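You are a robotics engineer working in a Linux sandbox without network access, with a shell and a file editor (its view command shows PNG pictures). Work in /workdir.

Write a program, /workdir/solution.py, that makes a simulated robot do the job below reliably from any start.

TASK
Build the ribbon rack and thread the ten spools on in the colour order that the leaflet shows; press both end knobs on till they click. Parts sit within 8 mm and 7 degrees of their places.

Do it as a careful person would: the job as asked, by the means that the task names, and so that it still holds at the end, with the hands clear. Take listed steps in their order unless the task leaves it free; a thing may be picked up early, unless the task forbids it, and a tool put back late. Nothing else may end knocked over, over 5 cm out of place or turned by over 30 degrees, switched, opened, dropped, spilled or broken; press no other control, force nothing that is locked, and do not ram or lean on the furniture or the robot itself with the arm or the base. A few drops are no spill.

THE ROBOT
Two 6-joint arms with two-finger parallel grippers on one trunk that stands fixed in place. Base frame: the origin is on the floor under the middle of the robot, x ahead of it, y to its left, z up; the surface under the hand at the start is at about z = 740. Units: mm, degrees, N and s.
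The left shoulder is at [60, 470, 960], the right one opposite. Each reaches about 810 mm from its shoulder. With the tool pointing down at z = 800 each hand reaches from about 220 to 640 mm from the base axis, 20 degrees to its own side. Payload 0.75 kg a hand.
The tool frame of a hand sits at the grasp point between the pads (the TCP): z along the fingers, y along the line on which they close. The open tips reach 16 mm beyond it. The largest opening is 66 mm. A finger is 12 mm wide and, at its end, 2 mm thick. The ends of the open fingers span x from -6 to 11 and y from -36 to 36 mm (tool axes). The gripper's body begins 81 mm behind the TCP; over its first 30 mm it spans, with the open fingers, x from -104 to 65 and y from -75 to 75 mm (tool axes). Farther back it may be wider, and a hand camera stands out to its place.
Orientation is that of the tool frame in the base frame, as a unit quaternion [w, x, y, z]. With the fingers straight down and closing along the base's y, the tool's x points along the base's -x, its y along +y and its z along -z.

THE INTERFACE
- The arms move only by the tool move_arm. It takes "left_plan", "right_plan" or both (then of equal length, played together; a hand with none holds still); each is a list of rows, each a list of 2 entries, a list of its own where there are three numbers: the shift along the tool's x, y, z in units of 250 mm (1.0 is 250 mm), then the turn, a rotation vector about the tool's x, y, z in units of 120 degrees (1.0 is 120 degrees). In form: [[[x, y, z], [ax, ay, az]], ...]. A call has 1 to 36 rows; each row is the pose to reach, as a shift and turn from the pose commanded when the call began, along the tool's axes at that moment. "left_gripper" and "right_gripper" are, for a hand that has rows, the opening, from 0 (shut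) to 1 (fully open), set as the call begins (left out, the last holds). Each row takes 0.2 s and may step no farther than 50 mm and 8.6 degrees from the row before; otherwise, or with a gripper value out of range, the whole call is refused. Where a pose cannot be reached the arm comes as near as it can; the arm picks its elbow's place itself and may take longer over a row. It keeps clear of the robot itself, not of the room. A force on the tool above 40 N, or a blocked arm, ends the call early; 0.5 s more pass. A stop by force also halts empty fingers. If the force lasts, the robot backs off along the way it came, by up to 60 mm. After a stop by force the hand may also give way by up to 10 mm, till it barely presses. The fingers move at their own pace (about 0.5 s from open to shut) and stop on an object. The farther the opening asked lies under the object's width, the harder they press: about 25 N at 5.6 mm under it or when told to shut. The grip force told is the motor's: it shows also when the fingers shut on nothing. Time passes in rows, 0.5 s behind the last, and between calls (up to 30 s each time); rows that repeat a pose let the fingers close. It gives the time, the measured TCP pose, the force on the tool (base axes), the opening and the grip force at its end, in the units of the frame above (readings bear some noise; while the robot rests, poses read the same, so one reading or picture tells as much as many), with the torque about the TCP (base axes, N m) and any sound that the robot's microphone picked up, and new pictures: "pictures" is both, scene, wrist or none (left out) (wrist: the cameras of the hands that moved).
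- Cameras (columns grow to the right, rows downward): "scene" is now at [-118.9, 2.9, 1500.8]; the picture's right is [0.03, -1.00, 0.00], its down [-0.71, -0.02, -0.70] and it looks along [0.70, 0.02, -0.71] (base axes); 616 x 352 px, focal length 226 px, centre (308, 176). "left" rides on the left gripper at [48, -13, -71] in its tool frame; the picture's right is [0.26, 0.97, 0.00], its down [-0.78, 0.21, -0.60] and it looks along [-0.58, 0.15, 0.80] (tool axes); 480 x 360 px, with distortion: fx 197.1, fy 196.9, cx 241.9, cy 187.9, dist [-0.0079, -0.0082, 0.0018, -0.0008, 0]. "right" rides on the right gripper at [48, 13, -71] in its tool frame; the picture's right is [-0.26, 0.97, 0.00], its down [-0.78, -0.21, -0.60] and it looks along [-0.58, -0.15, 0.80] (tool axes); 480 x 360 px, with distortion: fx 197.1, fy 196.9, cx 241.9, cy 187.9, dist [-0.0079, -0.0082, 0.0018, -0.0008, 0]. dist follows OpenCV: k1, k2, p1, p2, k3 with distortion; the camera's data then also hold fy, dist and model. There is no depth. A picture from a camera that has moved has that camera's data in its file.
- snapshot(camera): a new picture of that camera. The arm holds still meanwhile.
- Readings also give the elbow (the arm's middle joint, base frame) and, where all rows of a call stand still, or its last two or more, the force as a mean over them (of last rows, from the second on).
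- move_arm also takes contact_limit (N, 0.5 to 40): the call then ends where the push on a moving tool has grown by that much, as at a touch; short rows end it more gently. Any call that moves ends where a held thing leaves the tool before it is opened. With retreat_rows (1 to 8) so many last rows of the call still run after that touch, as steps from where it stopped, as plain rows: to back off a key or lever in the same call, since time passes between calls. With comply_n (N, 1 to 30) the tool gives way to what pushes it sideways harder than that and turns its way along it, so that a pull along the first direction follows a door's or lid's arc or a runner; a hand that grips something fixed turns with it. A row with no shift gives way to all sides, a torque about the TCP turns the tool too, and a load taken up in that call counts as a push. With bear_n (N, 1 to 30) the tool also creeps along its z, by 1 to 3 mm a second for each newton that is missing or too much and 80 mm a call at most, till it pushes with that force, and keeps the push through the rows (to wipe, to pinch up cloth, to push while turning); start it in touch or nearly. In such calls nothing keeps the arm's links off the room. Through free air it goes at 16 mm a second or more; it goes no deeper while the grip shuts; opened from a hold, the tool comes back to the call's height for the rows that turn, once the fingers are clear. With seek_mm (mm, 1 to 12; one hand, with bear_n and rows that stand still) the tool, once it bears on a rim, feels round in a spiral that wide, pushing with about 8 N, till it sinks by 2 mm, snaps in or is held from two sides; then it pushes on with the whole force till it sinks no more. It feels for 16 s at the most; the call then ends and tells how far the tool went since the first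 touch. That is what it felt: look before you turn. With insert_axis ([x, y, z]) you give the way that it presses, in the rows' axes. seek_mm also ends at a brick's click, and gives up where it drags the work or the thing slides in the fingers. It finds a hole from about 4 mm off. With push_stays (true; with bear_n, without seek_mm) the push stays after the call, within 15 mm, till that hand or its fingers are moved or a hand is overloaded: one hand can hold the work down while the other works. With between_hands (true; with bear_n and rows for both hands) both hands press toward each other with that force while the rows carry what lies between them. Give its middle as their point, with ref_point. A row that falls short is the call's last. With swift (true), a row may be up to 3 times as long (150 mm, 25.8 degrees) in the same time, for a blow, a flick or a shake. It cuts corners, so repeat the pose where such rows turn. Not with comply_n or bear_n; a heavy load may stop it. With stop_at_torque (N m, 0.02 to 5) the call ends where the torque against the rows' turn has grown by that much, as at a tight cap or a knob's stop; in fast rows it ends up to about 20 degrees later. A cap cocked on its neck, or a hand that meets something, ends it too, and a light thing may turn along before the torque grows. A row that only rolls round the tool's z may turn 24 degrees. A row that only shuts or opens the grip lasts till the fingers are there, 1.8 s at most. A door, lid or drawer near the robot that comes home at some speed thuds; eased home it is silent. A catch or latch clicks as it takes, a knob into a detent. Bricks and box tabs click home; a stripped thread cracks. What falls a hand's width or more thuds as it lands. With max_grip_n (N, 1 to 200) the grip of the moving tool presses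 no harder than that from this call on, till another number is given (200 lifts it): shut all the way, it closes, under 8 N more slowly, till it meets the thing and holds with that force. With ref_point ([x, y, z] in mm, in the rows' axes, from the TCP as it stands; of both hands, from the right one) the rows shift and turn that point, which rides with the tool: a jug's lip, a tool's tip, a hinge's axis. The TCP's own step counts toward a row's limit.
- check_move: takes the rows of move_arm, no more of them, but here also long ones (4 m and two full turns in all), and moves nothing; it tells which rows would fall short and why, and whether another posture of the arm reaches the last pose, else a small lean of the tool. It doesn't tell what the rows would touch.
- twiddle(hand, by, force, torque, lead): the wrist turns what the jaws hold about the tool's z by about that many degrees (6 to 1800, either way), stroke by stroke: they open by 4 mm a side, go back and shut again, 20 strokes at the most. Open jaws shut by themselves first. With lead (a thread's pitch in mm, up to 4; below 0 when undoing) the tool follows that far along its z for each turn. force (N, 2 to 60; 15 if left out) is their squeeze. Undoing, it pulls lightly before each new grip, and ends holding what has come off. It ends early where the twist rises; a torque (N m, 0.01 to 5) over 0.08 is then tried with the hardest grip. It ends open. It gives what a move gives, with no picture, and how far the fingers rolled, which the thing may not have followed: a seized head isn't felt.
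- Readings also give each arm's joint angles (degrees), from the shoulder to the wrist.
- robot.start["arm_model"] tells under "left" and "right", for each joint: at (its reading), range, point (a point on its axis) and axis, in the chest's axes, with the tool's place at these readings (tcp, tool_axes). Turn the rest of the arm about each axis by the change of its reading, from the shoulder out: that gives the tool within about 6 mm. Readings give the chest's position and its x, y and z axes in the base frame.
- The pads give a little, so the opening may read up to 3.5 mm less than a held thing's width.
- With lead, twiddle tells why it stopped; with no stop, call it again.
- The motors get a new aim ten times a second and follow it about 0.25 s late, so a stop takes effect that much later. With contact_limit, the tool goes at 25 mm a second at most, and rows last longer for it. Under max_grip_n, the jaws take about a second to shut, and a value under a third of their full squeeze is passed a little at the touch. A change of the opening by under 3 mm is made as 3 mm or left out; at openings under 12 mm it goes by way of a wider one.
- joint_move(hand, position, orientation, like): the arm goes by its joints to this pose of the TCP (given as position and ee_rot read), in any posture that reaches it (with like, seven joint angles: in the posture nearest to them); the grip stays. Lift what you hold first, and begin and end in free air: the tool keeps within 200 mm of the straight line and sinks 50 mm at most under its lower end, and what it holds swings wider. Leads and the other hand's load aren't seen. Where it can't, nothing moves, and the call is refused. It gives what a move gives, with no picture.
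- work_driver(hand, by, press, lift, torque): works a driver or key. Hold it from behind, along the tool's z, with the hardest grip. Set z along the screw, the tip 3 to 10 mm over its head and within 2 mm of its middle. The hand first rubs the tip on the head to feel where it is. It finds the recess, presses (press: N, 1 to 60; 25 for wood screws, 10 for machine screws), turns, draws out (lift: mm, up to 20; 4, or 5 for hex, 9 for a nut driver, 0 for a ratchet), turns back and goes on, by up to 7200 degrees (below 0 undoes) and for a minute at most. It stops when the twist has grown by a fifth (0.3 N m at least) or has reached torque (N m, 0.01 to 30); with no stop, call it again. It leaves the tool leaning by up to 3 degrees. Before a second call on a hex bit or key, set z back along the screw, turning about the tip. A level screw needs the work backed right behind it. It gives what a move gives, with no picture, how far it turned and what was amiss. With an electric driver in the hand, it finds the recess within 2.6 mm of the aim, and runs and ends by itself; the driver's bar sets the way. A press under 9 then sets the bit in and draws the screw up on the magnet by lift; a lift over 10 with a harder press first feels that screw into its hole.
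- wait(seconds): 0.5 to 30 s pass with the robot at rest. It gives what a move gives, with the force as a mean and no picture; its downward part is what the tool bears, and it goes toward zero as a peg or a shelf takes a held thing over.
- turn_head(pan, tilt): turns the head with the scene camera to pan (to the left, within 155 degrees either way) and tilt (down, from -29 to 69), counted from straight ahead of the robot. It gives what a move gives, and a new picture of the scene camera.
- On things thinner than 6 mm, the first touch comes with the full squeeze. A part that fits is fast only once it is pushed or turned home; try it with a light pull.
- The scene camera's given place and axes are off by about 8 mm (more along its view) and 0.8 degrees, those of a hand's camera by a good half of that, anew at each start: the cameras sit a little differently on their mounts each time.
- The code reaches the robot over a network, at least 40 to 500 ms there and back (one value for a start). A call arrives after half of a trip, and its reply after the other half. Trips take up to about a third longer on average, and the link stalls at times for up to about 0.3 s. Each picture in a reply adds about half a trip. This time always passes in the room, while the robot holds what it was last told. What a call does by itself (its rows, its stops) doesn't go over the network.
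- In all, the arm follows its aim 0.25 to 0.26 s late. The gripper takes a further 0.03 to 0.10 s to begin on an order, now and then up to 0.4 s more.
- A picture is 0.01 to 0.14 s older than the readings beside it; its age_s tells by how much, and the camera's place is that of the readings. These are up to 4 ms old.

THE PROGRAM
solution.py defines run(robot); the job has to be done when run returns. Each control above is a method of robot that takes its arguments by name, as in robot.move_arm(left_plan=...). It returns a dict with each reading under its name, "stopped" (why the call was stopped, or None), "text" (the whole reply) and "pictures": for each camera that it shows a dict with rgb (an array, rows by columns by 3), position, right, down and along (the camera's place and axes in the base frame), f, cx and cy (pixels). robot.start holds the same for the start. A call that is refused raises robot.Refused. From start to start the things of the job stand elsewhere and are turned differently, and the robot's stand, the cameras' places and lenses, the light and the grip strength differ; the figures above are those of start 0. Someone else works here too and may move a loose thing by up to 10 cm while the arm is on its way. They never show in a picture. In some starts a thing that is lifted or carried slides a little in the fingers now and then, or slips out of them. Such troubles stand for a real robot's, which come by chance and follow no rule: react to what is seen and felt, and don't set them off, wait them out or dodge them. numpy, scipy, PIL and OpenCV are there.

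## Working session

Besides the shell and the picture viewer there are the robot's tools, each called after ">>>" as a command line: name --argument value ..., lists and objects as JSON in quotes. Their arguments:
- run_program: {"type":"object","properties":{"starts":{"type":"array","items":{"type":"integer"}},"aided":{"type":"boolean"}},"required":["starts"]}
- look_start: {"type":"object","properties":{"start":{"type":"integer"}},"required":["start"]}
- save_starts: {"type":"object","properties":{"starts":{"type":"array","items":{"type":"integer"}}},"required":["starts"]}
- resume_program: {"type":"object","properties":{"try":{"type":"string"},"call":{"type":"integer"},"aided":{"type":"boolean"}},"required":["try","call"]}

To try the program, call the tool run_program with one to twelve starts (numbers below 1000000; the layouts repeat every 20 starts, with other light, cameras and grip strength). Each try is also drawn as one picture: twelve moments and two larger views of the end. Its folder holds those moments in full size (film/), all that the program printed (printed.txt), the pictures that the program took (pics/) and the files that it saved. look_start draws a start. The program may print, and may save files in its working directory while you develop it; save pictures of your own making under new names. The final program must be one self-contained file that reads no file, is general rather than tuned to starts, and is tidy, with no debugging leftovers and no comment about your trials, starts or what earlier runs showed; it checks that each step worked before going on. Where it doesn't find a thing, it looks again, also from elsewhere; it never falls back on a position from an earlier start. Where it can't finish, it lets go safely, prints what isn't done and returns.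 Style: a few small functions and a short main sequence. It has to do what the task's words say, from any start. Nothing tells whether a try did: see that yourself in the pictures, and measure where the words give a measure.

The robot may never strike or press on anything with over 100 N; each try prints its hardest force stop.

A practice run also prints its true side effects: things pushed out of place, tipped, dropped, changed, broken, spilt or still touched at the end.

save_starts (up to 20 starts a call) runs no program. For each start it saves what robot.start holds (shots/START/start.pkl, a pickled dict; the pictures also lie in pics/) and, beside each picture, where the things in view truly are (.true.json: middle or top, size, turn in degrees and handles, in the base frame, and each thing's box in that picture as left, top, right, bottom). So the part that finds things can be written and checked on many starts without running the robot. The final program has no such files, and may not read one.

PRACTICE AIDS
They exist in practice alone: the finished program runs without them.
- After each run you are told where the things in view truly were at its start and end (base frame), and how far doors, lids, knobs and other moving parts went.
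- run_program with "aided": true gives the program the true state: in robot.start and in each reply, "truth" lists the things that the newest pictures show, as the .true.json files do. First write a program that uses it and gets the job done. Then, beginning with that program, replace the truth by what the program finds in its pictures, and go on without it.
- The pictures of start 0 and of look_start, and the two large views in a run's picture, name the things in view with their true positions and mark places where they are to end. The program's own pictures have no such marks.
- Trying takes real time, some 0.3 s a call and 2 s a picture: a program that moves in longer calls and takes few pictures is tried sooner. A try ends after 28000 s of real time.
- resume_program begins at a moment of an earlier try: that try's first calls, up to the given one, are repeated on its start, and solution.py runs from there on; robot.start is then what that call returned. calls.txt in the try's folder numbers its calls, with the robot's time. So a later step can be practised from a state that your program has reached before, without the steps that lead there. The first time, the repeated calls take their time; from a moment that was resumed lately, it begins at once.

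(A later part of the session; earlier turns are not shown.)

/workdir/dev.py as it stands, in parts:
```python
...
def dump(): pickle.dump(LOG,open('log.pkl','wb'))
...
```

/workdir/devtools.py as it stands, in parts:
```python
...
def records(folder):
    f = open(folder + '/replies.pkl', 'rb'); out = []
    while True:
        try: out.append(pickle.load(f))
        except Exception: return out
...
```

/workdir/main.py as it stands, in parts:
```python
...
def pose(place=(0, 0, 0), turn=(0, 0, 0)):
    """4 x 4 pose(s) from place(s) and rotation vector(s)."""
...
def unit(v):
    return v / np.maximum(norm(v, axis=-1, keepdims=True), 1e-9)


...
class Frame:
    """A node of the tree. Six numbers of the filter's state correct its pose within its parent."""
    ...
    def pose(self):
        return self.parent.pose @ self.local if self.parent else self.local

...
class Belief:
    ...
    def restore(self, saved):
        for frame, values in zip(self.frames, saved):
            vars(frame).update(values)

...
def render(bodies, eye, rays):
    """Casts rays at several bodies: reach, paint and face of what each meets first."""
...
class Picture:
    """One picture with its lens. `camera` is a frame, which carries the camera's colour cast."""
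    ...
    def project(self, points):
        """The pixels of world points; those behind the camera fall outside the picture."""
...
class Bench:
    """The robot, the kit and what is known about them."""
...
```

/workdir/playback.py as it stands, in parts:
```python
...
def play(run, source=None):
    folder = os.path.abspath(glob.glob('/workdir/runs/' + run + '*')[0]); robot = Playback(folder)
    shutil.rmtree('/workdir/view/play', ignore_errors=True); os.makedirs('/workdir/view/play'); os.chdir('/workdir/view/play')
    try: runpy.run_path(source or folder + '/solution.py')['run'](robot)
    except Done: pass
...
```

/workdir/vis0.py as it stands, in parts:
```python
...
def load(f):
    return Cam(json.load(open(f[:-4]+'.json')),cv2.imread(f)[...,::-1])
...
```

```bash
cd /workdir && cat src/h_fitting.py src/z_main.py solution.py devtools.py playback.py show.sh
```

```text
# ---------------------------------------------------------------- fitting parts

class Seat:
    """A part's place on another one, and the straight way that leads into it from `depth` mm before."""

    def __init__(self, part, parent, place, way, depth, lead):
        self.part, self.parent, self.local, self.way, self.depth = part, parent, pose(place), way, depth
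        self.lead = np.array(lead, float)

    def pose(self, short=0.):
        return self.parent.pose @ self.local @ pose(-short * self.way)

    def error(self):
        """How far the part's leading end is short of its place and to the side of its way, and the part's tilt."""
        poses = inv(self.pose()) @ self.part.pose @ self.part.symmetries
        T = poses[np.trace(poses, axis1=1, axis2=2).argmax()]
        shift = (T @ (*self.lead, 1))[:3] - self.lead
        return -shift @ self.way, norm(np.cross(shift, self.way)), angle(T[:3, :3] @ self.way, self.way)


def advance(bench, arm, seat, S, end, pace, eyes):
    """Moves the held part along its way until it is `end` mm short of its seat, and looks."""
    start = seat.error()[0]
    shorts = np.linspace(start, end, int(abs(start - end) / pace) + 2)[1:]
    free = min(start, end) > seat.depth
    arm.follow(arm.angles_for(np.array([tool_for(arm, seat.pose(short) @ S) for short in shorts])), free, look=True)
    if not free:
        bench.touched()
    for eye in eyes:
        bench.look(eye)


def pokes():
    """Tool poses in which the shut fingertips touch the origin from the side of +y."""
    turns = np.array(list(itertools.product(range(0, 360, 20), (0, 15, 30, 45, 60), range(0, 360, 30))))
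    poses = turned(Y, turns[:, 0]) @ turned(X, 90 + turns[:, 1]) @ turned(Z, turns[:, 2])
    tips = np.array(list(itertools.product(FINGER[0][1], (-2, 2), [TIP])))
    weights = np.exp(-placed(poses, tips)[..., 1])
    return poses @ pose(-weights @ tips / weights.sum(1, keepdims=True)), (turns[:, 1] / 60) ** 2


def poke_for(bench, arm, faces, ignore):
    """The best way for a hand to push on a face that passes through some poses."""
    poses, cost = pokes()
    for face in faces:
        good = np.isfinite(cost)
        cost[good] += bench.cost(arm, face @ poses[good], 0, ignore)
    cost += (angle((faces[0] @ poses)[:, :3, 2], -Z) / 70) ** 4
    return poses[bench.best(cost)], cost.min()


# ---------------------------------------------------------------- the job

def survey(bench):
    """Finds the kit, calibrates both arms on it and finds the parts that stand about freely."""
    for arm in bench.arms:
        arm.synchronise()
        arm.follow(arm.glide([PARKED]))
    bench.find_kit()
    left, right = bench.arms
    for arm, spots in ((right, [(-90, -200), (-20, -270), (-100, -230)]), (left, [(-60, -20), (-90, 130), (30, 140), (-20, 170)])):
        lines = []
        for spot in spots:
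            lines.append(bench.view(arm, bench.at(*spot, 10), 310, lines, room=90)[1])
        if arm is right:
            bench.park(arm)
    for part in (bench.upright, bench.tie):
        T, score = bench.locate(part, part.pose[:3, 3], 170, bench.pictures[-4:])
        bench.belief.put(part, T, spread(3, 2))
        print(part.name, score, gap(T, bench.kit.pose))
    bench.look(left)


def run(robot):
    bench = Bench(robot)
    survey(bench)
import sys; sys.path.insert(0, '/workdir')
from devtools import *
import main as m
from main import *
def run(robot):
    rec = Recorder(robot); instrument(m, rec)
    bench = restore('014_start0/ck_done0.pkl', rec)
    bench.belief.put(bench.upright, bench.upright.pose @ turned(Z, 180), spread(.3, .2))
    for rod in bench.rods:
        new = make_rod(bench.kit, (0,0,0)); rod.grips, rod.widths, rod.costs = new.grips, new.widths, new.costs
    seats = [None]+[Seat(rod, bench.upright, (x, UPRIGHT_HALF, HOLE_HEIGHT), -Y, ROD_LENGTH, -ROD_LENGTH * Y) for rod, x in zip(bench.rods, HOLES[::-1])]
    for seat in seats[1:]:
        part = seat.part
        def state(tag): log(tag, np.round(seat.error(), 2), 'base', gap(bench.base.local, np.eye(4))[[0,1,5]], 'lag', arm.command - arm.angles, 'F', arm.force)
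        goals = [seat.pose(seat.depth + 20), seat.pose(92)]
        arm = m.pick(bench, part, goals); G = part.local
        S = stance(bench, arm, goals)
        bench.travel(arm, arm.angles_for(tool_for(arm, goals[0] @ S)), look=True)
        bench.look(arm); state('before')
        for along in ((-.2, .3, -1), (1, .3, -1.3)):
            bench.view(arm.other, placed(part.pose, [-120 * Y])[0], 200, (), room=30, subject=part, along=along); state('viewed')
        eyes = [arm, arm.other]
        for short, pace in [(seat.depth + 12, 3), (seat.depth + 5, 3), (seat.depth - 12, 2), (130, 4), (92, 5)]:
            advance(bench, arm, seat, S, short, pace, eyes); state('moved %d' % short)
            if seat.error()[0] > short + 7: return
        arm.relax(); state('relaxed')
        bench.belief.put(part, part.pose @ inv(S), spread(1, 1))
        release(bench, arm, seat.parent, spread(1, 1)); state('released')
        bench.look(arm.other); state('seen')
        head = pose(HEAD_LENGTH * Y)
        P, c = poke_for(bench, arm, [seat.pose(92 + 15) @ head, seat.pose() @ head], [part]); log(c, gap(P, np.eye(4)))
        short = seat.error()[0]
        bench.travel(arm, arm.angles_for(seat.pose(short + 15) @ head @ P), opening=0, look=True); bench.look(arm)
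        bench.slide(arm, seat.pose(short + 5) @ head @ P, 5); state('behind')
        for short in (45, 0):
            ok = arm.follow(arm.line(seat.pose(short) @ head @ P, 5), False, look=True)
            bench.belief.put(part, seat.pose(max(0, (inv(seat.pose() @ head) @ arm.tool.pose @ inv(P))[1, 3])), spread((.5, 2, .5), 1)); state('pushed %s' % ok)
            bench.touched(); bench.look(arm); bench.look(arm.other); state('seen')
        arm.press(5 * seat.pose()[:3, :3] @ seat.way, (seat.pose() @ head)[:3, 3]); state('pressed')
        arm.relax(); state('relaxed')
        bench.slide(arm, pose(25 * Y + 25 * Z) @ arm.tool.pose, 10, opening=OPEN, look=True)
        bench.touched(); bench.belief.loosen(part, spread((.5, 2, .5), 1)); bench.look(arm); bench.look(arm.other); state('seen')
        log(gap(part.local, seat.local))
        checkpoint(bench, 'done%d' % seats.index(seat))
"""Development helpers: recording, overlays, replay, checkpoints."""
import sys, os, pickle, time, glob, traceback, copy
import numpy as np, cv2
np.set_printoptions(suppress=True, precision=2, linewidth=200)
import re
STD = re.compile(r'^(time|left_|right_|chest|head pan|left joints allow|right joints allow)')
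def notes(r): return ' | '.join(l for l in r.get('text', '').split('\n') if not STD.match(l))
def pack(r):
    r = dict(r); r['pictures'] = {k: dict(p, rgb=cv2.imencode('.png', p['rgb'])[1]) for k, p in r.get('pictures', {}).items()}
    return r
def unpack(r):
    r = dict(r); r['pictures'] = {k: dict(p, rgb=cv2.imdecode(p['rgb'], 1)) for k, p in r.get('pictures', {}).items()}
    return r
class Recorder:
    def __init__(s, robot, first=0):
        s.robot, s.start, s.Refused, s.calls = robot, robot.start, robot.Refused, first
        s.file = open('replies.pkl', 'wb'); pickle.dump(('start', {}, pack(robot.start)), s.file); s.reply = robot.start
    def __getattr__(s, name):
        f = getattr(s.robot, name)
        def call(**kw):
            try: r = f(**kw)
            except s.Refused as e:
                print('REFUSED', name, e); raise
            s.calls += 1; s.reply = r
            pickle.dump((name, kw, pack(r)), s.file); s.file.flush()
            if name != 'snapshot' and (notes(r) or r.get('stopped')): log(f'  [{s.calls}] {name}', {k: v for k, v in kw.items() if 'plan' not in k}, r.get('stopped'), '::', notes(r)[:400])
            return r
        return call
def records(folder):
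    f = open(folder + '/replies.pkl', 'rb'); out = []
    while True:
        try: out.append(pickle.load(f))
        except Exception: return out
def overlay(m, fit, name, s=2):
    p = fit.picture
    im = cv2.resize(p.rgb.astype(np.uint8)[..., ::-1], None, fx=s, fy=s, interpolation=cv2.INTER_CUBIC)
    try:
        e = m.Edges(p, fit.belief.bodies(), list(fit.agreement)); e.match(np.full(len(e.owner), 2.))
        good = (e.weights > 0) & (np.linalg.norm(e.found - e.pixels, axis=1) < 1)
        for u, g in zip(e.pixels, good):
            cv2.circle(im, tuple(np.round(((u + .5) * s - .5) * 16).astype(int)), 14, (0, 255, 0) if g else (0, 0, 255), -1, cv2.LINE_AA, 4)
    except Exception as ex: print('overlay', ex)
    if 'head' not in p.camera.name: im = cv2.rotate(im, cv2.ROTATE_180)
    cv2.imwrite(name, im, [cv2.IMWRITE_JPEG_QUALITY, 88])
def brief(fit):
    return ' '.join(f'{b.name.split()[0]}:{n}/{a:.2f}/{fit.colour.get(b, -1):.2f}{"" if b in fit.present else "!" if b in fit.absent else "?"}' for b, (n, a) in fit.agreement.items() if b in fit.absent or b.name == 'kit' or b in FOCUS or 'hand' in getattr(b.parent, 'name', ''))
FOCUS = []

def instrument(m, rec):
    """Logs looks, failures and lags of a run."""
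    os.makedirs('ov', exist_ok=True); lags = []
    observe = m.Bench.observe
    def obs(self, shot, camera):
        t = time.time(); fit = observe(self, shot, camera)
        log(f'[{rec.calls}] {camera.name} {time.time()-t:.1f}s', brief(fit)); overlay(m, fit, f'ov/{rec.calls:03d}.jpg')
        return fit
    m.Bench.observe = obs
    follow = m.Arm.follow
    def fol(self, path, *a, **kw):
        before = self.angles; ok = follow(self, path, *a, **kw)
        lags.append((self.side, before, self.aim, self.command, self.angles, self.direction.copy(), self.moved.copy(), ok, len(path)))
        pickle.dump(lags, open('lags.pkl', 'wb'))
        log(f'   [{rec.calls}] {self.side[0]} n{len(path)} miss', (self.pose_at(self.angles)[:3, 3] - self.pose_at(self.aim)[:3, 3]).round(1), 'q', self.angles.round(), 'F', self.force, 'open', self.opening)
        return ok
    m.Arm.follow = fol
    pick = m.pick
    def pk(bench, part, *a, **k):
        FOCUS[:] = [part]; log('== pick', part.name); return pick(bench, part, *a, **k)
    m.pick = pk
def log(*a):
    with open('log.txt', 'a') as f: print(*a, file=f)
def checkpoint(bench, name, **extra):
    rec = bench.robot; pics = bench.pictures
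    for o in [bench] + bench.arms: o.robot = None
    bench.pictures = []
    pickle.dump((rec.calls, bench, extra), open(f'ck_{name}.pkl', 'wb'))
    bench.pictures = pics
    for o in [bench] + bench.arms: o.robot = rec
    log('## checkpoint', name, 'call', rec.calls)
def restore(path, rec=None):
    calls, bench, extra = pickle.load(open('/workdir/runs/' + path, 'rb'))
    if rec: rec.calls = calls
    for o in [bench] + bench.arms: o.robot = rec
    bench.arms[1].other, bench.arms[0].other = bench.arms
    return bench
"""playback.py RUN : runs that run's solution.py (with the present main.py) against its recorded replies."""
import sys, runpy, shutil
from devtools import *
import devtools
class Done(BaseException): pass
class Playback:
    class Refused(Exception): pass
    def __init__(s, folder):
        s.R = records(folder); s.start = unpack(s.R[0][2]); s.k = 0
    def __getattr__(s, name):
        def call(**kw):
            s.k += 1
            if s.k >= len(s.R): raise Done
            n, k, r = s.R[s.k]
            if n != name or set(k) != set(kw): print('diverged at', s.k, n, list(k), name, list(kw)); raise Done
            return unpack(r)
        return call
def play(run, source=None):
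    folder = os.path.abspath(glob.glob('/workdir/runs/' + run + '*')[0]); robot = Playback(folder)
    shutil.rmtree('/workdir/view/play', ignore_errors=True); os.makedirs('/workdir/view/play'); os.chdir('/workdir/view/play')
    try: runpy.run_path(source or folder + '/solution.py')['run'](robot)
    except Done: pass
if __name__ == '__main__': play(*sys.argv[1:])
#!/bin/sh
# show.sh RUN [from-pattern]
cd /workdir; sed -n "/${2:-.}/,\$p" runs/$1*/log.txt | grep -v '^   \[' | sed -E 's/ (green|yellow|red|blue|purple|teal|pink|orange|grey|black):[^ ]*!//g' | cut -c1-${W:-230}; grep -A30 Traceback runs/$1*/printed.txt | tail -8
```

```bash
cd /workdir && cat t17.py; ls runs/020_start0 runs/020_start0/pics | head -50; W=200 ./show.sh 020 | head -70; cat crop.py tile.py
```

```text
from playback import *
import main as m
from main import *
obs=m.Bench.observe
def o(self,shot,camera):
    fit=obs(self,shot,camera); arm=self.arms[0]; rod=self.rods[0]
    if arm.held:
        pts=placed(inv(arm.tool.pose)@rod.pose,[-169.7*Y,10*Y])
        J=self.belief.relative(rod,self.upright); C=J@self.belief.cov@J.T; A=np.c_[np.eye(3),np.radians(np.cross(np.eye(3),-169.7*Y)).T]
        R=(inv(self.upright.pose)@rod.pose)[:3,:3]
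        print(self.robot.calls,camera.name,'tip/head in hand',pts.ravel(),'tip in upright',placed(inv(self.upright.pose)@rod.pose,[-169.7*Y])[0]-(43,21,69.2),'sd',np.sqrt(np.diag(R@A@C@A.T@R.T)),fit.agreement[rod])
    return fit
m.Bench.observe=o
play('020')
runs/020_start0:
calls.txt
film
film.png
lags.pkl
log.txt
ov
pics
printed.txt
replies.pkl
solution.py

runs/020_start0/pics:
052_left.json
052_left.png
053_left.json
053_left.png
055_left.json
055_left.png
064_left.json
064_left.png
066_left.json
066_left.png
067_right.json
067_right.png
069_right.json
069_right.png
070_left.json
070_left.png
071_right.json
071_right.png
073_left.json
073_left.png
074_right.json
074_right.png
075_left.json
075_left.png
076_right.json
076_right.png
== pick rod
[37] left camera 0.3s kit:390/0.84/0.84 rod:111/0.84/0.75
[38] left camera 0.9s kit:224/0.83/0.84 rod:106/0.75/0.78
[46] left camera 0.9s kit:114/0.68/0.82 rod:42/0.86/0.85
[47] left camera 0.3s kit:193/0.72/0.81 rod:43/0.79/0.85
before [190.9    2.38   0.37] base [-0.2   0.26  0.06] lag [ 0.32 -0.26 -1.1  -0.15  0.18  0.27] F [-7.   2.2  0.4]
[48] right camera 0.2s kit:446/0.90/0.82 rod:69/0.83/0.74
viewed [191.65   2.33   0.42] base [-0.19  0.24  0.04] lag [ 0.28 -0.34 -1.07 -0.15  0.22  0.23] F [-3.9  0.7  2. ]
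[49] right camera 0.1s kit:163/0.83/0.87 rod:110/0.85/0.67
viewed [192.01   1.41   0.26] base [-0.11  0.19  0.  ] lag [ 0.26 -0.38 -1.06 -0.15  0.25  0.21] F [-4.2  1.6  1.6]
[50] left camera 0.7s kit:182/0.78/0.81 rod:44/0.77/0.84
[51] right camera 0.3s kit:167/0.86/0.86 rod:109/0.67/0.64
moved 181 [180.76   2.55   0.49] base [-0.09  0.16 -0.01] lag [-0.17 -0.68 -0.75 -0.19 -0.03 -0.06] F [-9.   4.1  0.9]
[52] left camera 0.7s kit:152/0.74/0.83 rod:44/0.86/0.87
[53] right camera 0.3s kit:128/0.89/0.86 rod:85/0.73/0.74
moved 174 [175.13   3.21   1.32] base [-0.09  0.15 -0.01] lag [-0.31 -0.33 -1.28  0.05  0.26 -0.38] F [-9.1  3.2  1.7]
[54] left camera 0.8s kit:163/0.67/0.85 rod:44/0.89/0.85
[55] right camera 0.3s kit:129/0.88/0.87 rod:79/0.75/0.68
moved 157 [167.61   2.65   0.15] base [-0.21 -0.85  0.12] lag [-1.2  -0.27 -1.43 -0.4   0.17 -0.55] F [-8.7  6.2  2.2]
import cv2,sys,numpy as np
# crop.py out x0 y0 w h scale cols files
out=sys.argv[1]; x,y,w,h=map(int,sys.argv[2:6]); sc=float(sys.argv[6]); cols=int(sys.argv[7]); ims=[]
for f in sys.argv[8:]:
    im=cv2.imread(f)
    if im.shape[1]==480: im=cv2.resize(cv2.rotate(im,cv2.ROTATE_180),None,fx=2,fy=2,interpolation=cv2.INTER_CUBIC)
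    im=cv2.resize(im[y:y+h,x:x+w],None,fx=sc,fy=sc,interpolation=cv2.INTER_CUBIC); cv2.putText(im,f.split('/')[-1][:-4],(3,14),0,0.5,(0,255,255),1); ims.append(im)
while len(ims)%cols: ims.append(ims[0]*0)
cv2.imwrite(out,np.vstack([np.hstack(ims[k:k+cols]) for k in range(0,len(ims),cols)]))
import cv2,sys,numpy as np
# usage: tile.py out scale cols [-r] files...
out=sys.argv[1]; sc=float(sys.argv[2]); cols=int(sys.argv[3]); fs=sys.argv[4:]
rot=False
if fs[0]=='-r': rot=True; fs=fs[1:]
ims=[]
for f in fs:
    im=cv2.imread(f)
    if rot: im=cv2.rotate(im,cv2.ROTATE_180)
    im=cv2.resize(im,None,fx=sc,fy=sc,interpolation=cv2.INTER_CUBIC if sc>1 else cv2.INTER_AREA)
    cv2.putText(im,f.split('/')[-1][:-4],(3,14),0,0.5,(0,255,255),1)
    ims.append(im)
h=max(i.shape[0] for i in ims); w=max(i.shape[1] for i in ims)
rows=(len(ims)+cols-1)//cols
o=np.zeros((rows*h,cols*w,3),np.uint8)
for k,im in enumerate(ims):
    o[k//cols*h:k//cols*h+im.shape[0],k%cols*w:k%cols*w+im.shape[1]]=im
cv2.imwrite(out,o)
```

```bash
cd /workdir && cat > t18.py <<'EOF'
from playback import *
import main as m
from main import *
obs=m.Bench.observe; ims=[]
def o(self,shot,camera):
    fit=obs(self,shot,camera); arm=self.arms[0]
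    if camera is arm.camera and self.robot.calls in (37,38,47,52):
        p=Picture(shot,camera); s=3
        px=np.stack(np.meshgrid(np.arange(480*s),np.arange(360*s)),-1)/s-1/3
        flat=cv2.undistortPoints(((px-p.centre)/p.focal).reshape(-1,1,2),np.eye(3),p.dist)
        rays=unit(np.c_[flat[:,0],np.ones(len(flat))])@p.pose[:3,:3].T
        _,paint,face=render([arm.tool],p.pose[:3,3],rays)
        mask=(paint.reshape(360*s,480*s)>0).astype(np.uint8)
        im=cv2.resize(shot['rgb'][...,::-1],None,fx=s,fy=s,interpolation=cv2.INTER_CUBIC)
        im[cv2.morphologyEx(mask,cv2.MORPH_GRADIENT,np.ones((2,2)))>0]=(0,0,255)
        ims.append(cv2.rotate(im,cv2.ROTATE_180)[200:900,200:1100]); print(arm.opening)
    return fit
m.Bench.observe=o
play('020')
cv2.imwrite('/workdir/view/a.jpg',np.vstack([np.hstack(ims[:2]),np.hstack(ims[2:])]))
EOF
python t18.py
```

```text
65.7
30.8
11.0
11.0
```

View /workdir/view/a.jpg

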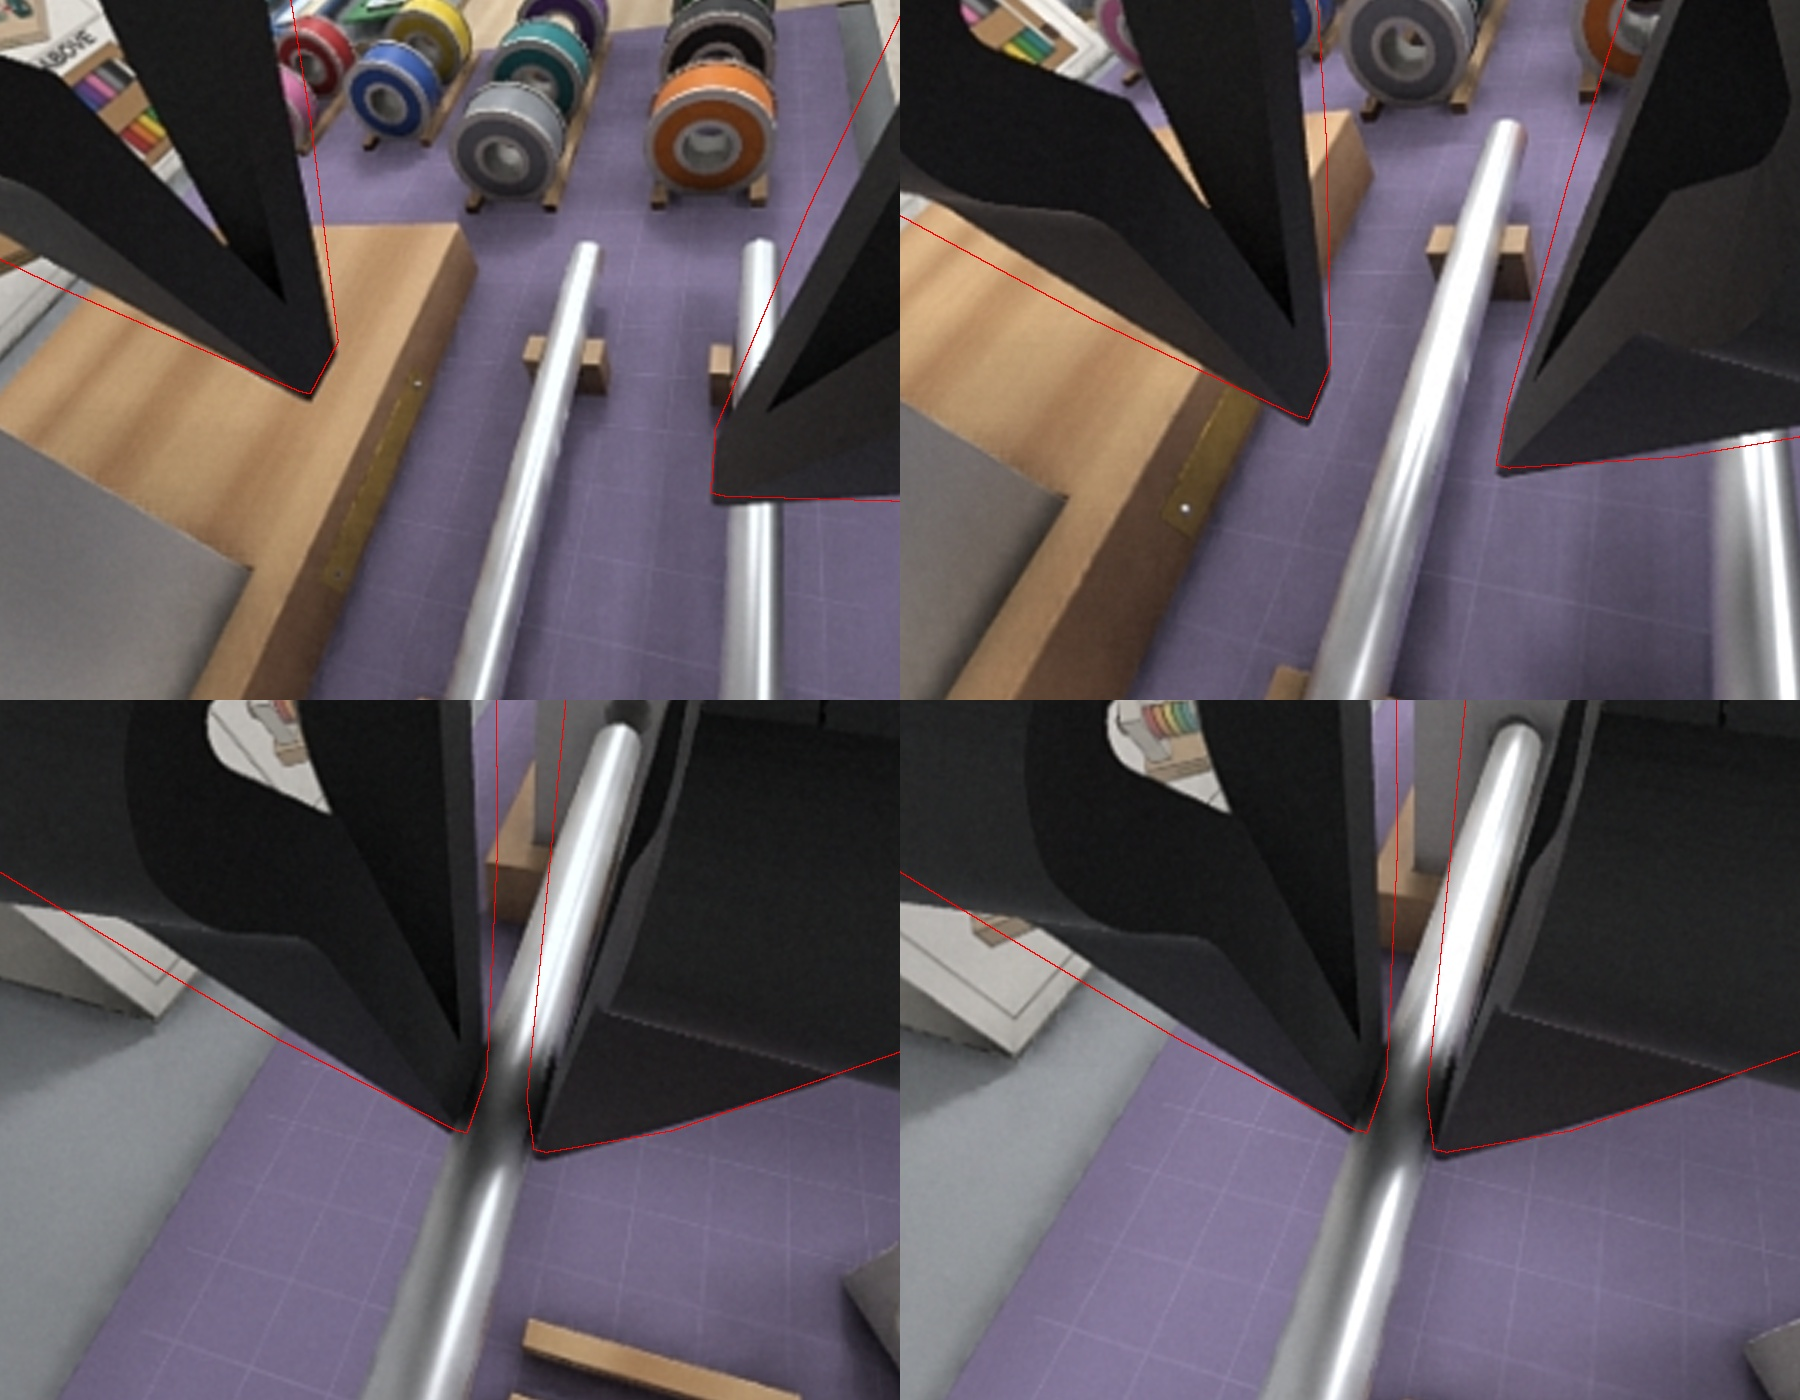

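```bash
cd /workdir && ls runs && cat > t19.py <<'EOF'
# collect own-camera pictures with their camera mount and opening
from playback import *
import main as m
from main import *
import pickle
data=[]
b=restore('014_start0/ck_done0.pkl')
for run in ('014_start0','020_start0','019_start0'):
    for n,k,r in records('runs/'+run)[1:]:
        for side,p in r.get('pictures',{}).items():
            if side=='scene': continue
            arm=b.arms[side=='right']
            data.append((run,side,r[side+'_opening'],arm.camera.local,{**p,'rgb':cv2.imdecode(p['rgb'],1)}))
print([(d[0][:3],d[1][0],d[2]) for d in data])
pickle.dump(data,open('fingers.pkl','wb'))
for a in b.arms: print(a.camera.local[:3,3])
EOF
python t19.py
```

```text
002_start1
003_start0
004_start0
005_start0
006_start0
007_start0
007_start20
008_start0
008_start20
009_start0
009_start15
010_start0
011_start0
012_start0
013_start0
014_start0
015_start0
016_start0
017_start0
018_start0
019_start0
020_start0Traceback (most recent call last):
  File "/workdir/t19.py", line 13, in <module>
    data.append((run,side,r[side+'_opening'],arm.camera.local,{**p,'rgb':cv2.imdecode(p['rgb'],1)}))
                          ~^^^^^^^^^^^^^^^^^
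KeyError: 'left_opening'
```

```bash
cd /workdir && sed -i "s/if side=='scene': continue/if side=='scene' or side+'_opening' not in r: continue/" t19.py && python t19.py
cat > t20.py <<'EOF'
import pickle, numpy as np, cv2
from main import *
data=pickle.load(open('fingers.pkl','rb'))
ims=[]
for side in ('left','right'):
    ops=sorted({round(d[2]) for d in data if d[1]==side})
    for o in ops:
        st=np.array([d[4]['rgb'] for d in data if d[1]==side and round(d[2])==o])
        im=st.max(0)[::-1,::-1,::-1].copy(); cv2.putText(im,f'{side} {o} n{len(st)}',(3,350),0,.6,(0,0,255),1); ims.append(im)
while len(ims)%4: ims.append(ims[0]*0)
cv2.imwrite('view/a.jpg',np.vstack([np.hstack(ims[k:k+4]) for k in range(0,len(ims),4)]))
EOF
python t20.py
```

```text
[('014', 'r', 66.1), ('014', 'r', 66.1), ('014', 'r', 66.1), ('014', 'l', 66.1), ('014', 'l', 66.1), ('014', 'l', 66.1), ('014', 'l', 66.1), ('014', 'l', 66.1), ('014', 'l', 61.9), ('014', 'l', 41.8), ('014', 'l', 41.8), ('014', 'l', 41.8), ('014', 'l', 41.8), ('014', 'l', 55.9), ('020', 'l', 65.7), ('020', 'l', 30.8), ('020', 'l', 11.0), ('020', 'l', 11.0), ('020', 'r', 66.1), ('020', 'r', 66.1), ('020', 'l', 11.0), ('020', 'r', 66.1), ('020', 'l', 11.0), ('020', 'r', 66.1), ('020', 'l', 11.0), ('020', 'r', 66.1), ('019', 'l', 65.7), ('019', 'l', 30.8), ('019', 'l', 11.0), ('019', 'l', 11.0), ('019', 'r', 66.1), ('019', 'r', 66.1)]
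[ 45.65 -12.93 -70.69]
[ 47.96  10.98 -69.38]
```

View /workdir/view/a.jpg

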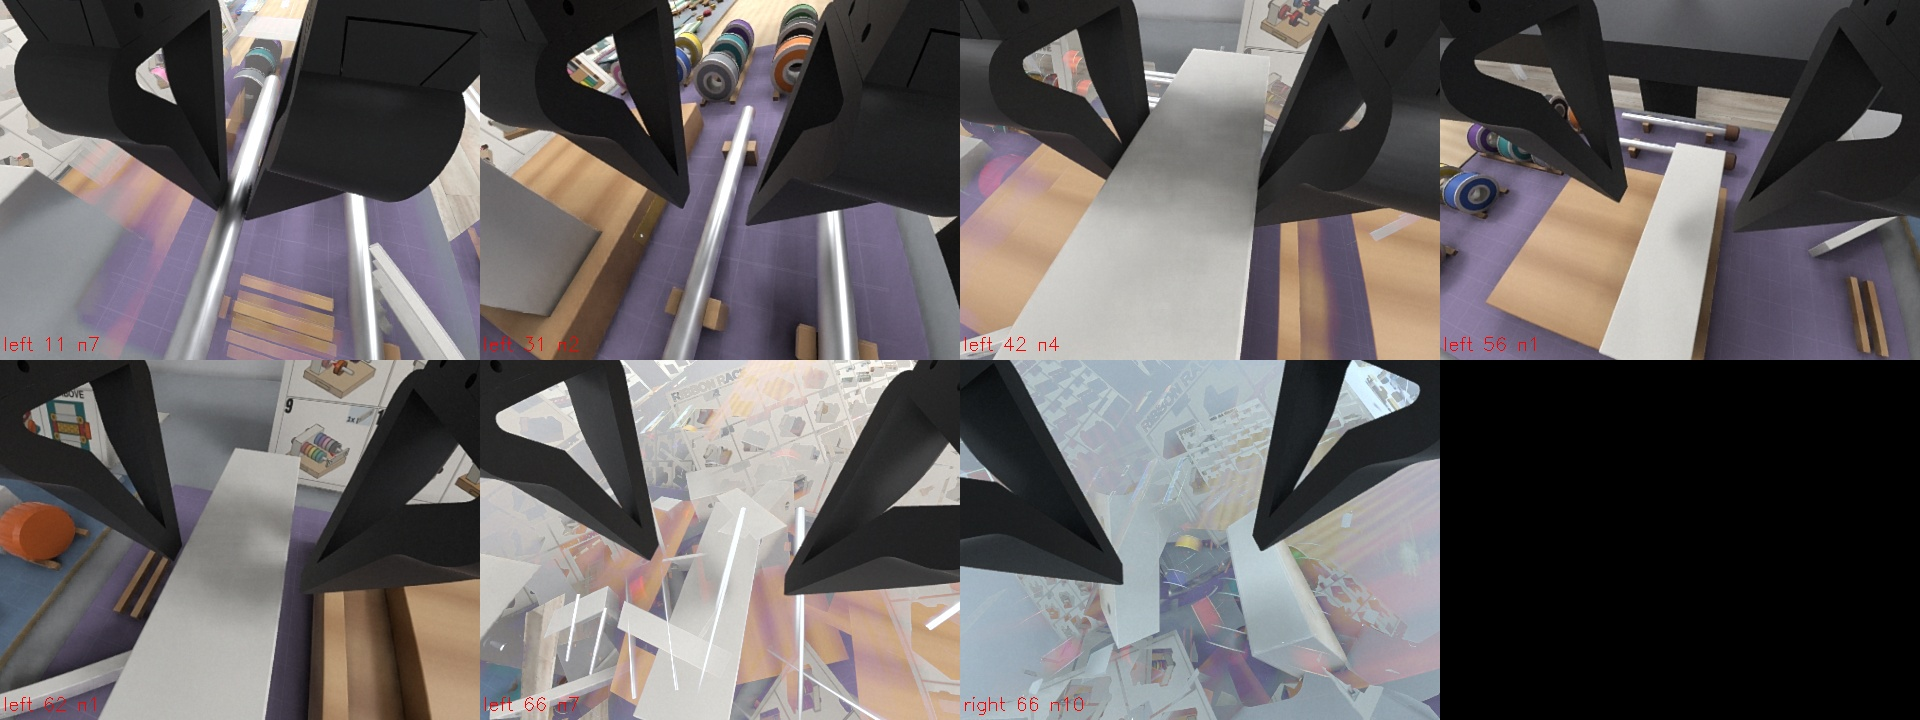

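```bash
cd /workdir && cat > t21.py <<'EOF'
import pickle, numpy as np, cv2
from main import *
from scipy import ndimage as ni
from scipy.optimize import least_squares
data=pickle.load(open('fingers.pkl','rb'))
sets=[]
for side,o in (('left',11),('left',31),('left',62),('left',66),('right',66),('left',56)):
    ds=[d for d in data if d[1]==side and round(d[2])==o]
    im=np.array([d[4]['rgb'] for d in ds]).max(0); f=im.astype(float)
    mask=(f.max(2)<82)&(f.max(2)-f.min(2)<(14 if side=='left' else 22))
    mask=ni.binary_opening(mask,iterations=1)
    cam=Frame('c',None,ds[0][3]); cam.cast=0
    sets.append((ds[0][2],Picture(ds[0][4],cam),mask,im))
pickle.dump(sets,open('fsets.pkl','wb'))
def draw(FING,name):
    out=[]
    for o,p,mask,im in sets:
        im=cv2.resize(im[...,::-1],None,fx=2,fy=2); im=(255*(im/255)**.6).astype(np.uint8)
        for side in (1,-1):
            for a,b in zip(FING,FING[1:]):
                pts=np.array([(x,side*(y+o/2),z) for z,xs,ys in (a,b) for x in xs for y in ys],float)
                for i in range(4):
                    l=pts[i]+np.linspace(0,1,10)[:,None]*(pts[i+4]-pts[i]); ok=((l-p.pose[:3,3])@p.pose[:3,2])>8
                    cv2.polylines(im,[np.round((p.project(l[ok])+.25)*2*16).astype(np.int32)],False,[(0,0,255),(0,255,0),(255,100,0),(0,255,255)][i],1,cv2.LINE_AA,4)
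        out.append(im[::-1,::-1][:560])
    cv2.imwrite(name,np.vstack([np.hstack(out[k:k+2]) for k in range(0,6,2)]))
if __name__=='__main__':
    draw([(16.8, (-4, 7), (0, 2)), (-20, (-12, 18), (1, 15)), (-55, (-21, 28), (4, 23)), (-81, (-25, 25), (4, 23))],'view/a.jpg')
EOF
python t21.py
```

```text
(no output)
```

View /workdir/view/a.jpg

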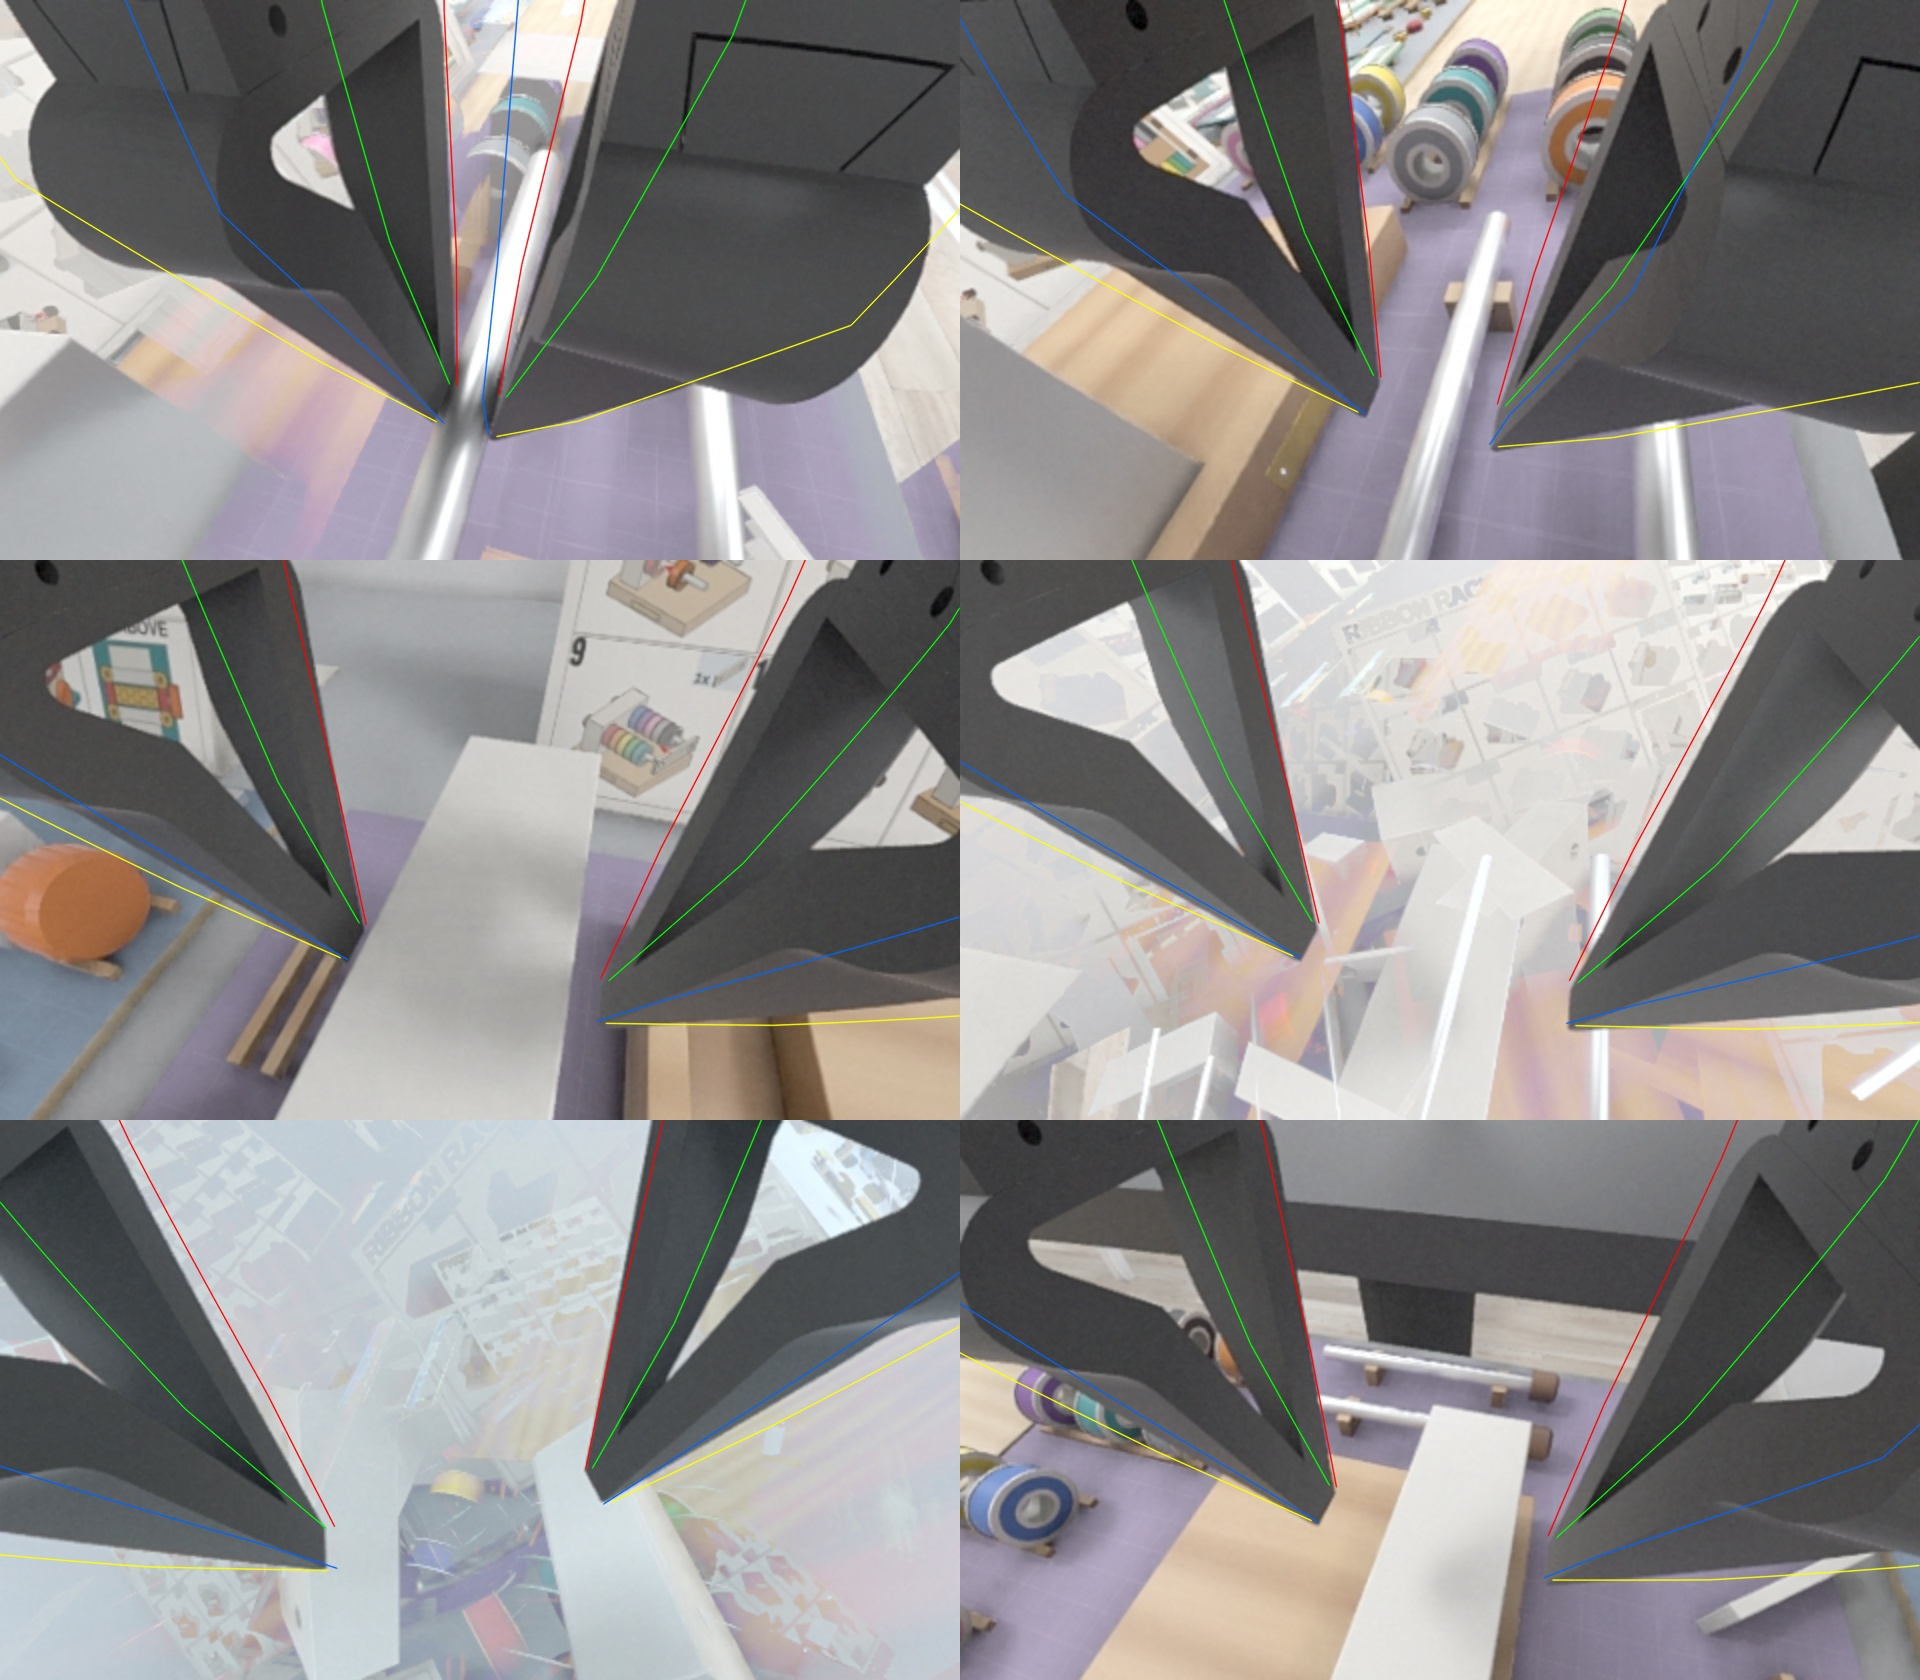

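```bash
cd /workdir && cat > t22.py <<'EOF'
import pickle, numpy as np, cv2
from main import *
from scipy import ndimage as ni
from scipy.optimize import minimize
import t21
sets=t21.sets[:5]
def sections(v):
    return [(16.5,(v[0],v[1]),(0,2)),(-20,(v[2],v[3]),(v[4],v[5])),(-55,(v[6],v[7]),(v[8],v[9])),(-81,(v[6],v[7]),(v[8]+1,v[9]))]
def mask_of(F,o,p,dy=0):
    m=np.zeros((720,960),np.uint8)
    for side in (1,-1):
        for a,b in zip(F,F[1:]):
            A,B=[np.array([(x,side*(y+o/2)+dy,z) for x in xs for y in ys],float) for z,xs,ys in (a,b)]
            l=(A+np.linspace(0,1,12)[:,None,None]*(B-A)).reshape(-1,3); c=(l-p.pose[:3,3])@p.pose[:3,:3]; c=c[c[:,2]>4]
            px=c[:,:2]/c[:,2:]; r=np.minimum((px**2).sum(1,keepdims=True),2.2); px=px*(1+p.dist[0]*r+p.dist[1]*r*r)*p.focal+p.centre
            if len(px)>2: cv2.fillConvexPoly(m,cv2.convexHull(np.round((px+.25)*2*16).astype(np.int32)),255,cv2.LINE_AA,4)
    return cv2.resize(m,(480,360),interpolation=cv2.INTER_AREA)/255
T=[]
for o,p,mask,im in sets:
    lab,n=ni.label(mask); big=np.isin(lab,[k for k in range(1,n+1) if (lab==k).sum()>5000]); full=ni.binary_fill_holes(big)
    w=np.ones(mask.shape); w[ni.binary_dilation(mask&~big,iterations=2)]=0
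    yy,xx=np.mgrid[:360,:480]; w*=np.exp(-((xx-240)/110)**4)
    T.append((full,w))
def cost(v):
    F=sections(v); c=0
    for k,((o,p,mask,im),(full,w)) in enumerate(zip(sets,T)):
        m=mask_of(F,o,p,v[10+(k==4)]); c+=(w*(np.maximum(m-full,0)+2*np.maximum(full-m,0))).sum()
    return c+ 1*((v-v0)**2).sum()
v0=np.array([-4,7,-14,18,3,15,-24,28,6,23,0,0.]); print(cost(v0))
r=minimize(cost,v0,method='Powell',options=dict(xtol=.05,ftol=1e-3)); print(r.fun,r.x.round(1))
t21.draw(sections(r.x),'view/a.jpg')
EOF
python t22.py && python -c "
import cv2; im=cv2.imread('/workdir/view/a.jpg'); cv2.imwrite('/workdir/view/a.jpg',cv2.resize(im,None,fx=.6,fy=.6,interpolation=cv2.INTER_AREA))"
```

```text
18257.188878493547
13043.244539220957 [ -2.1   7.7 -14.7  15.    3.7  17.6 -28.6  27.5   7.7  25.7  -0.7   1.2]
```

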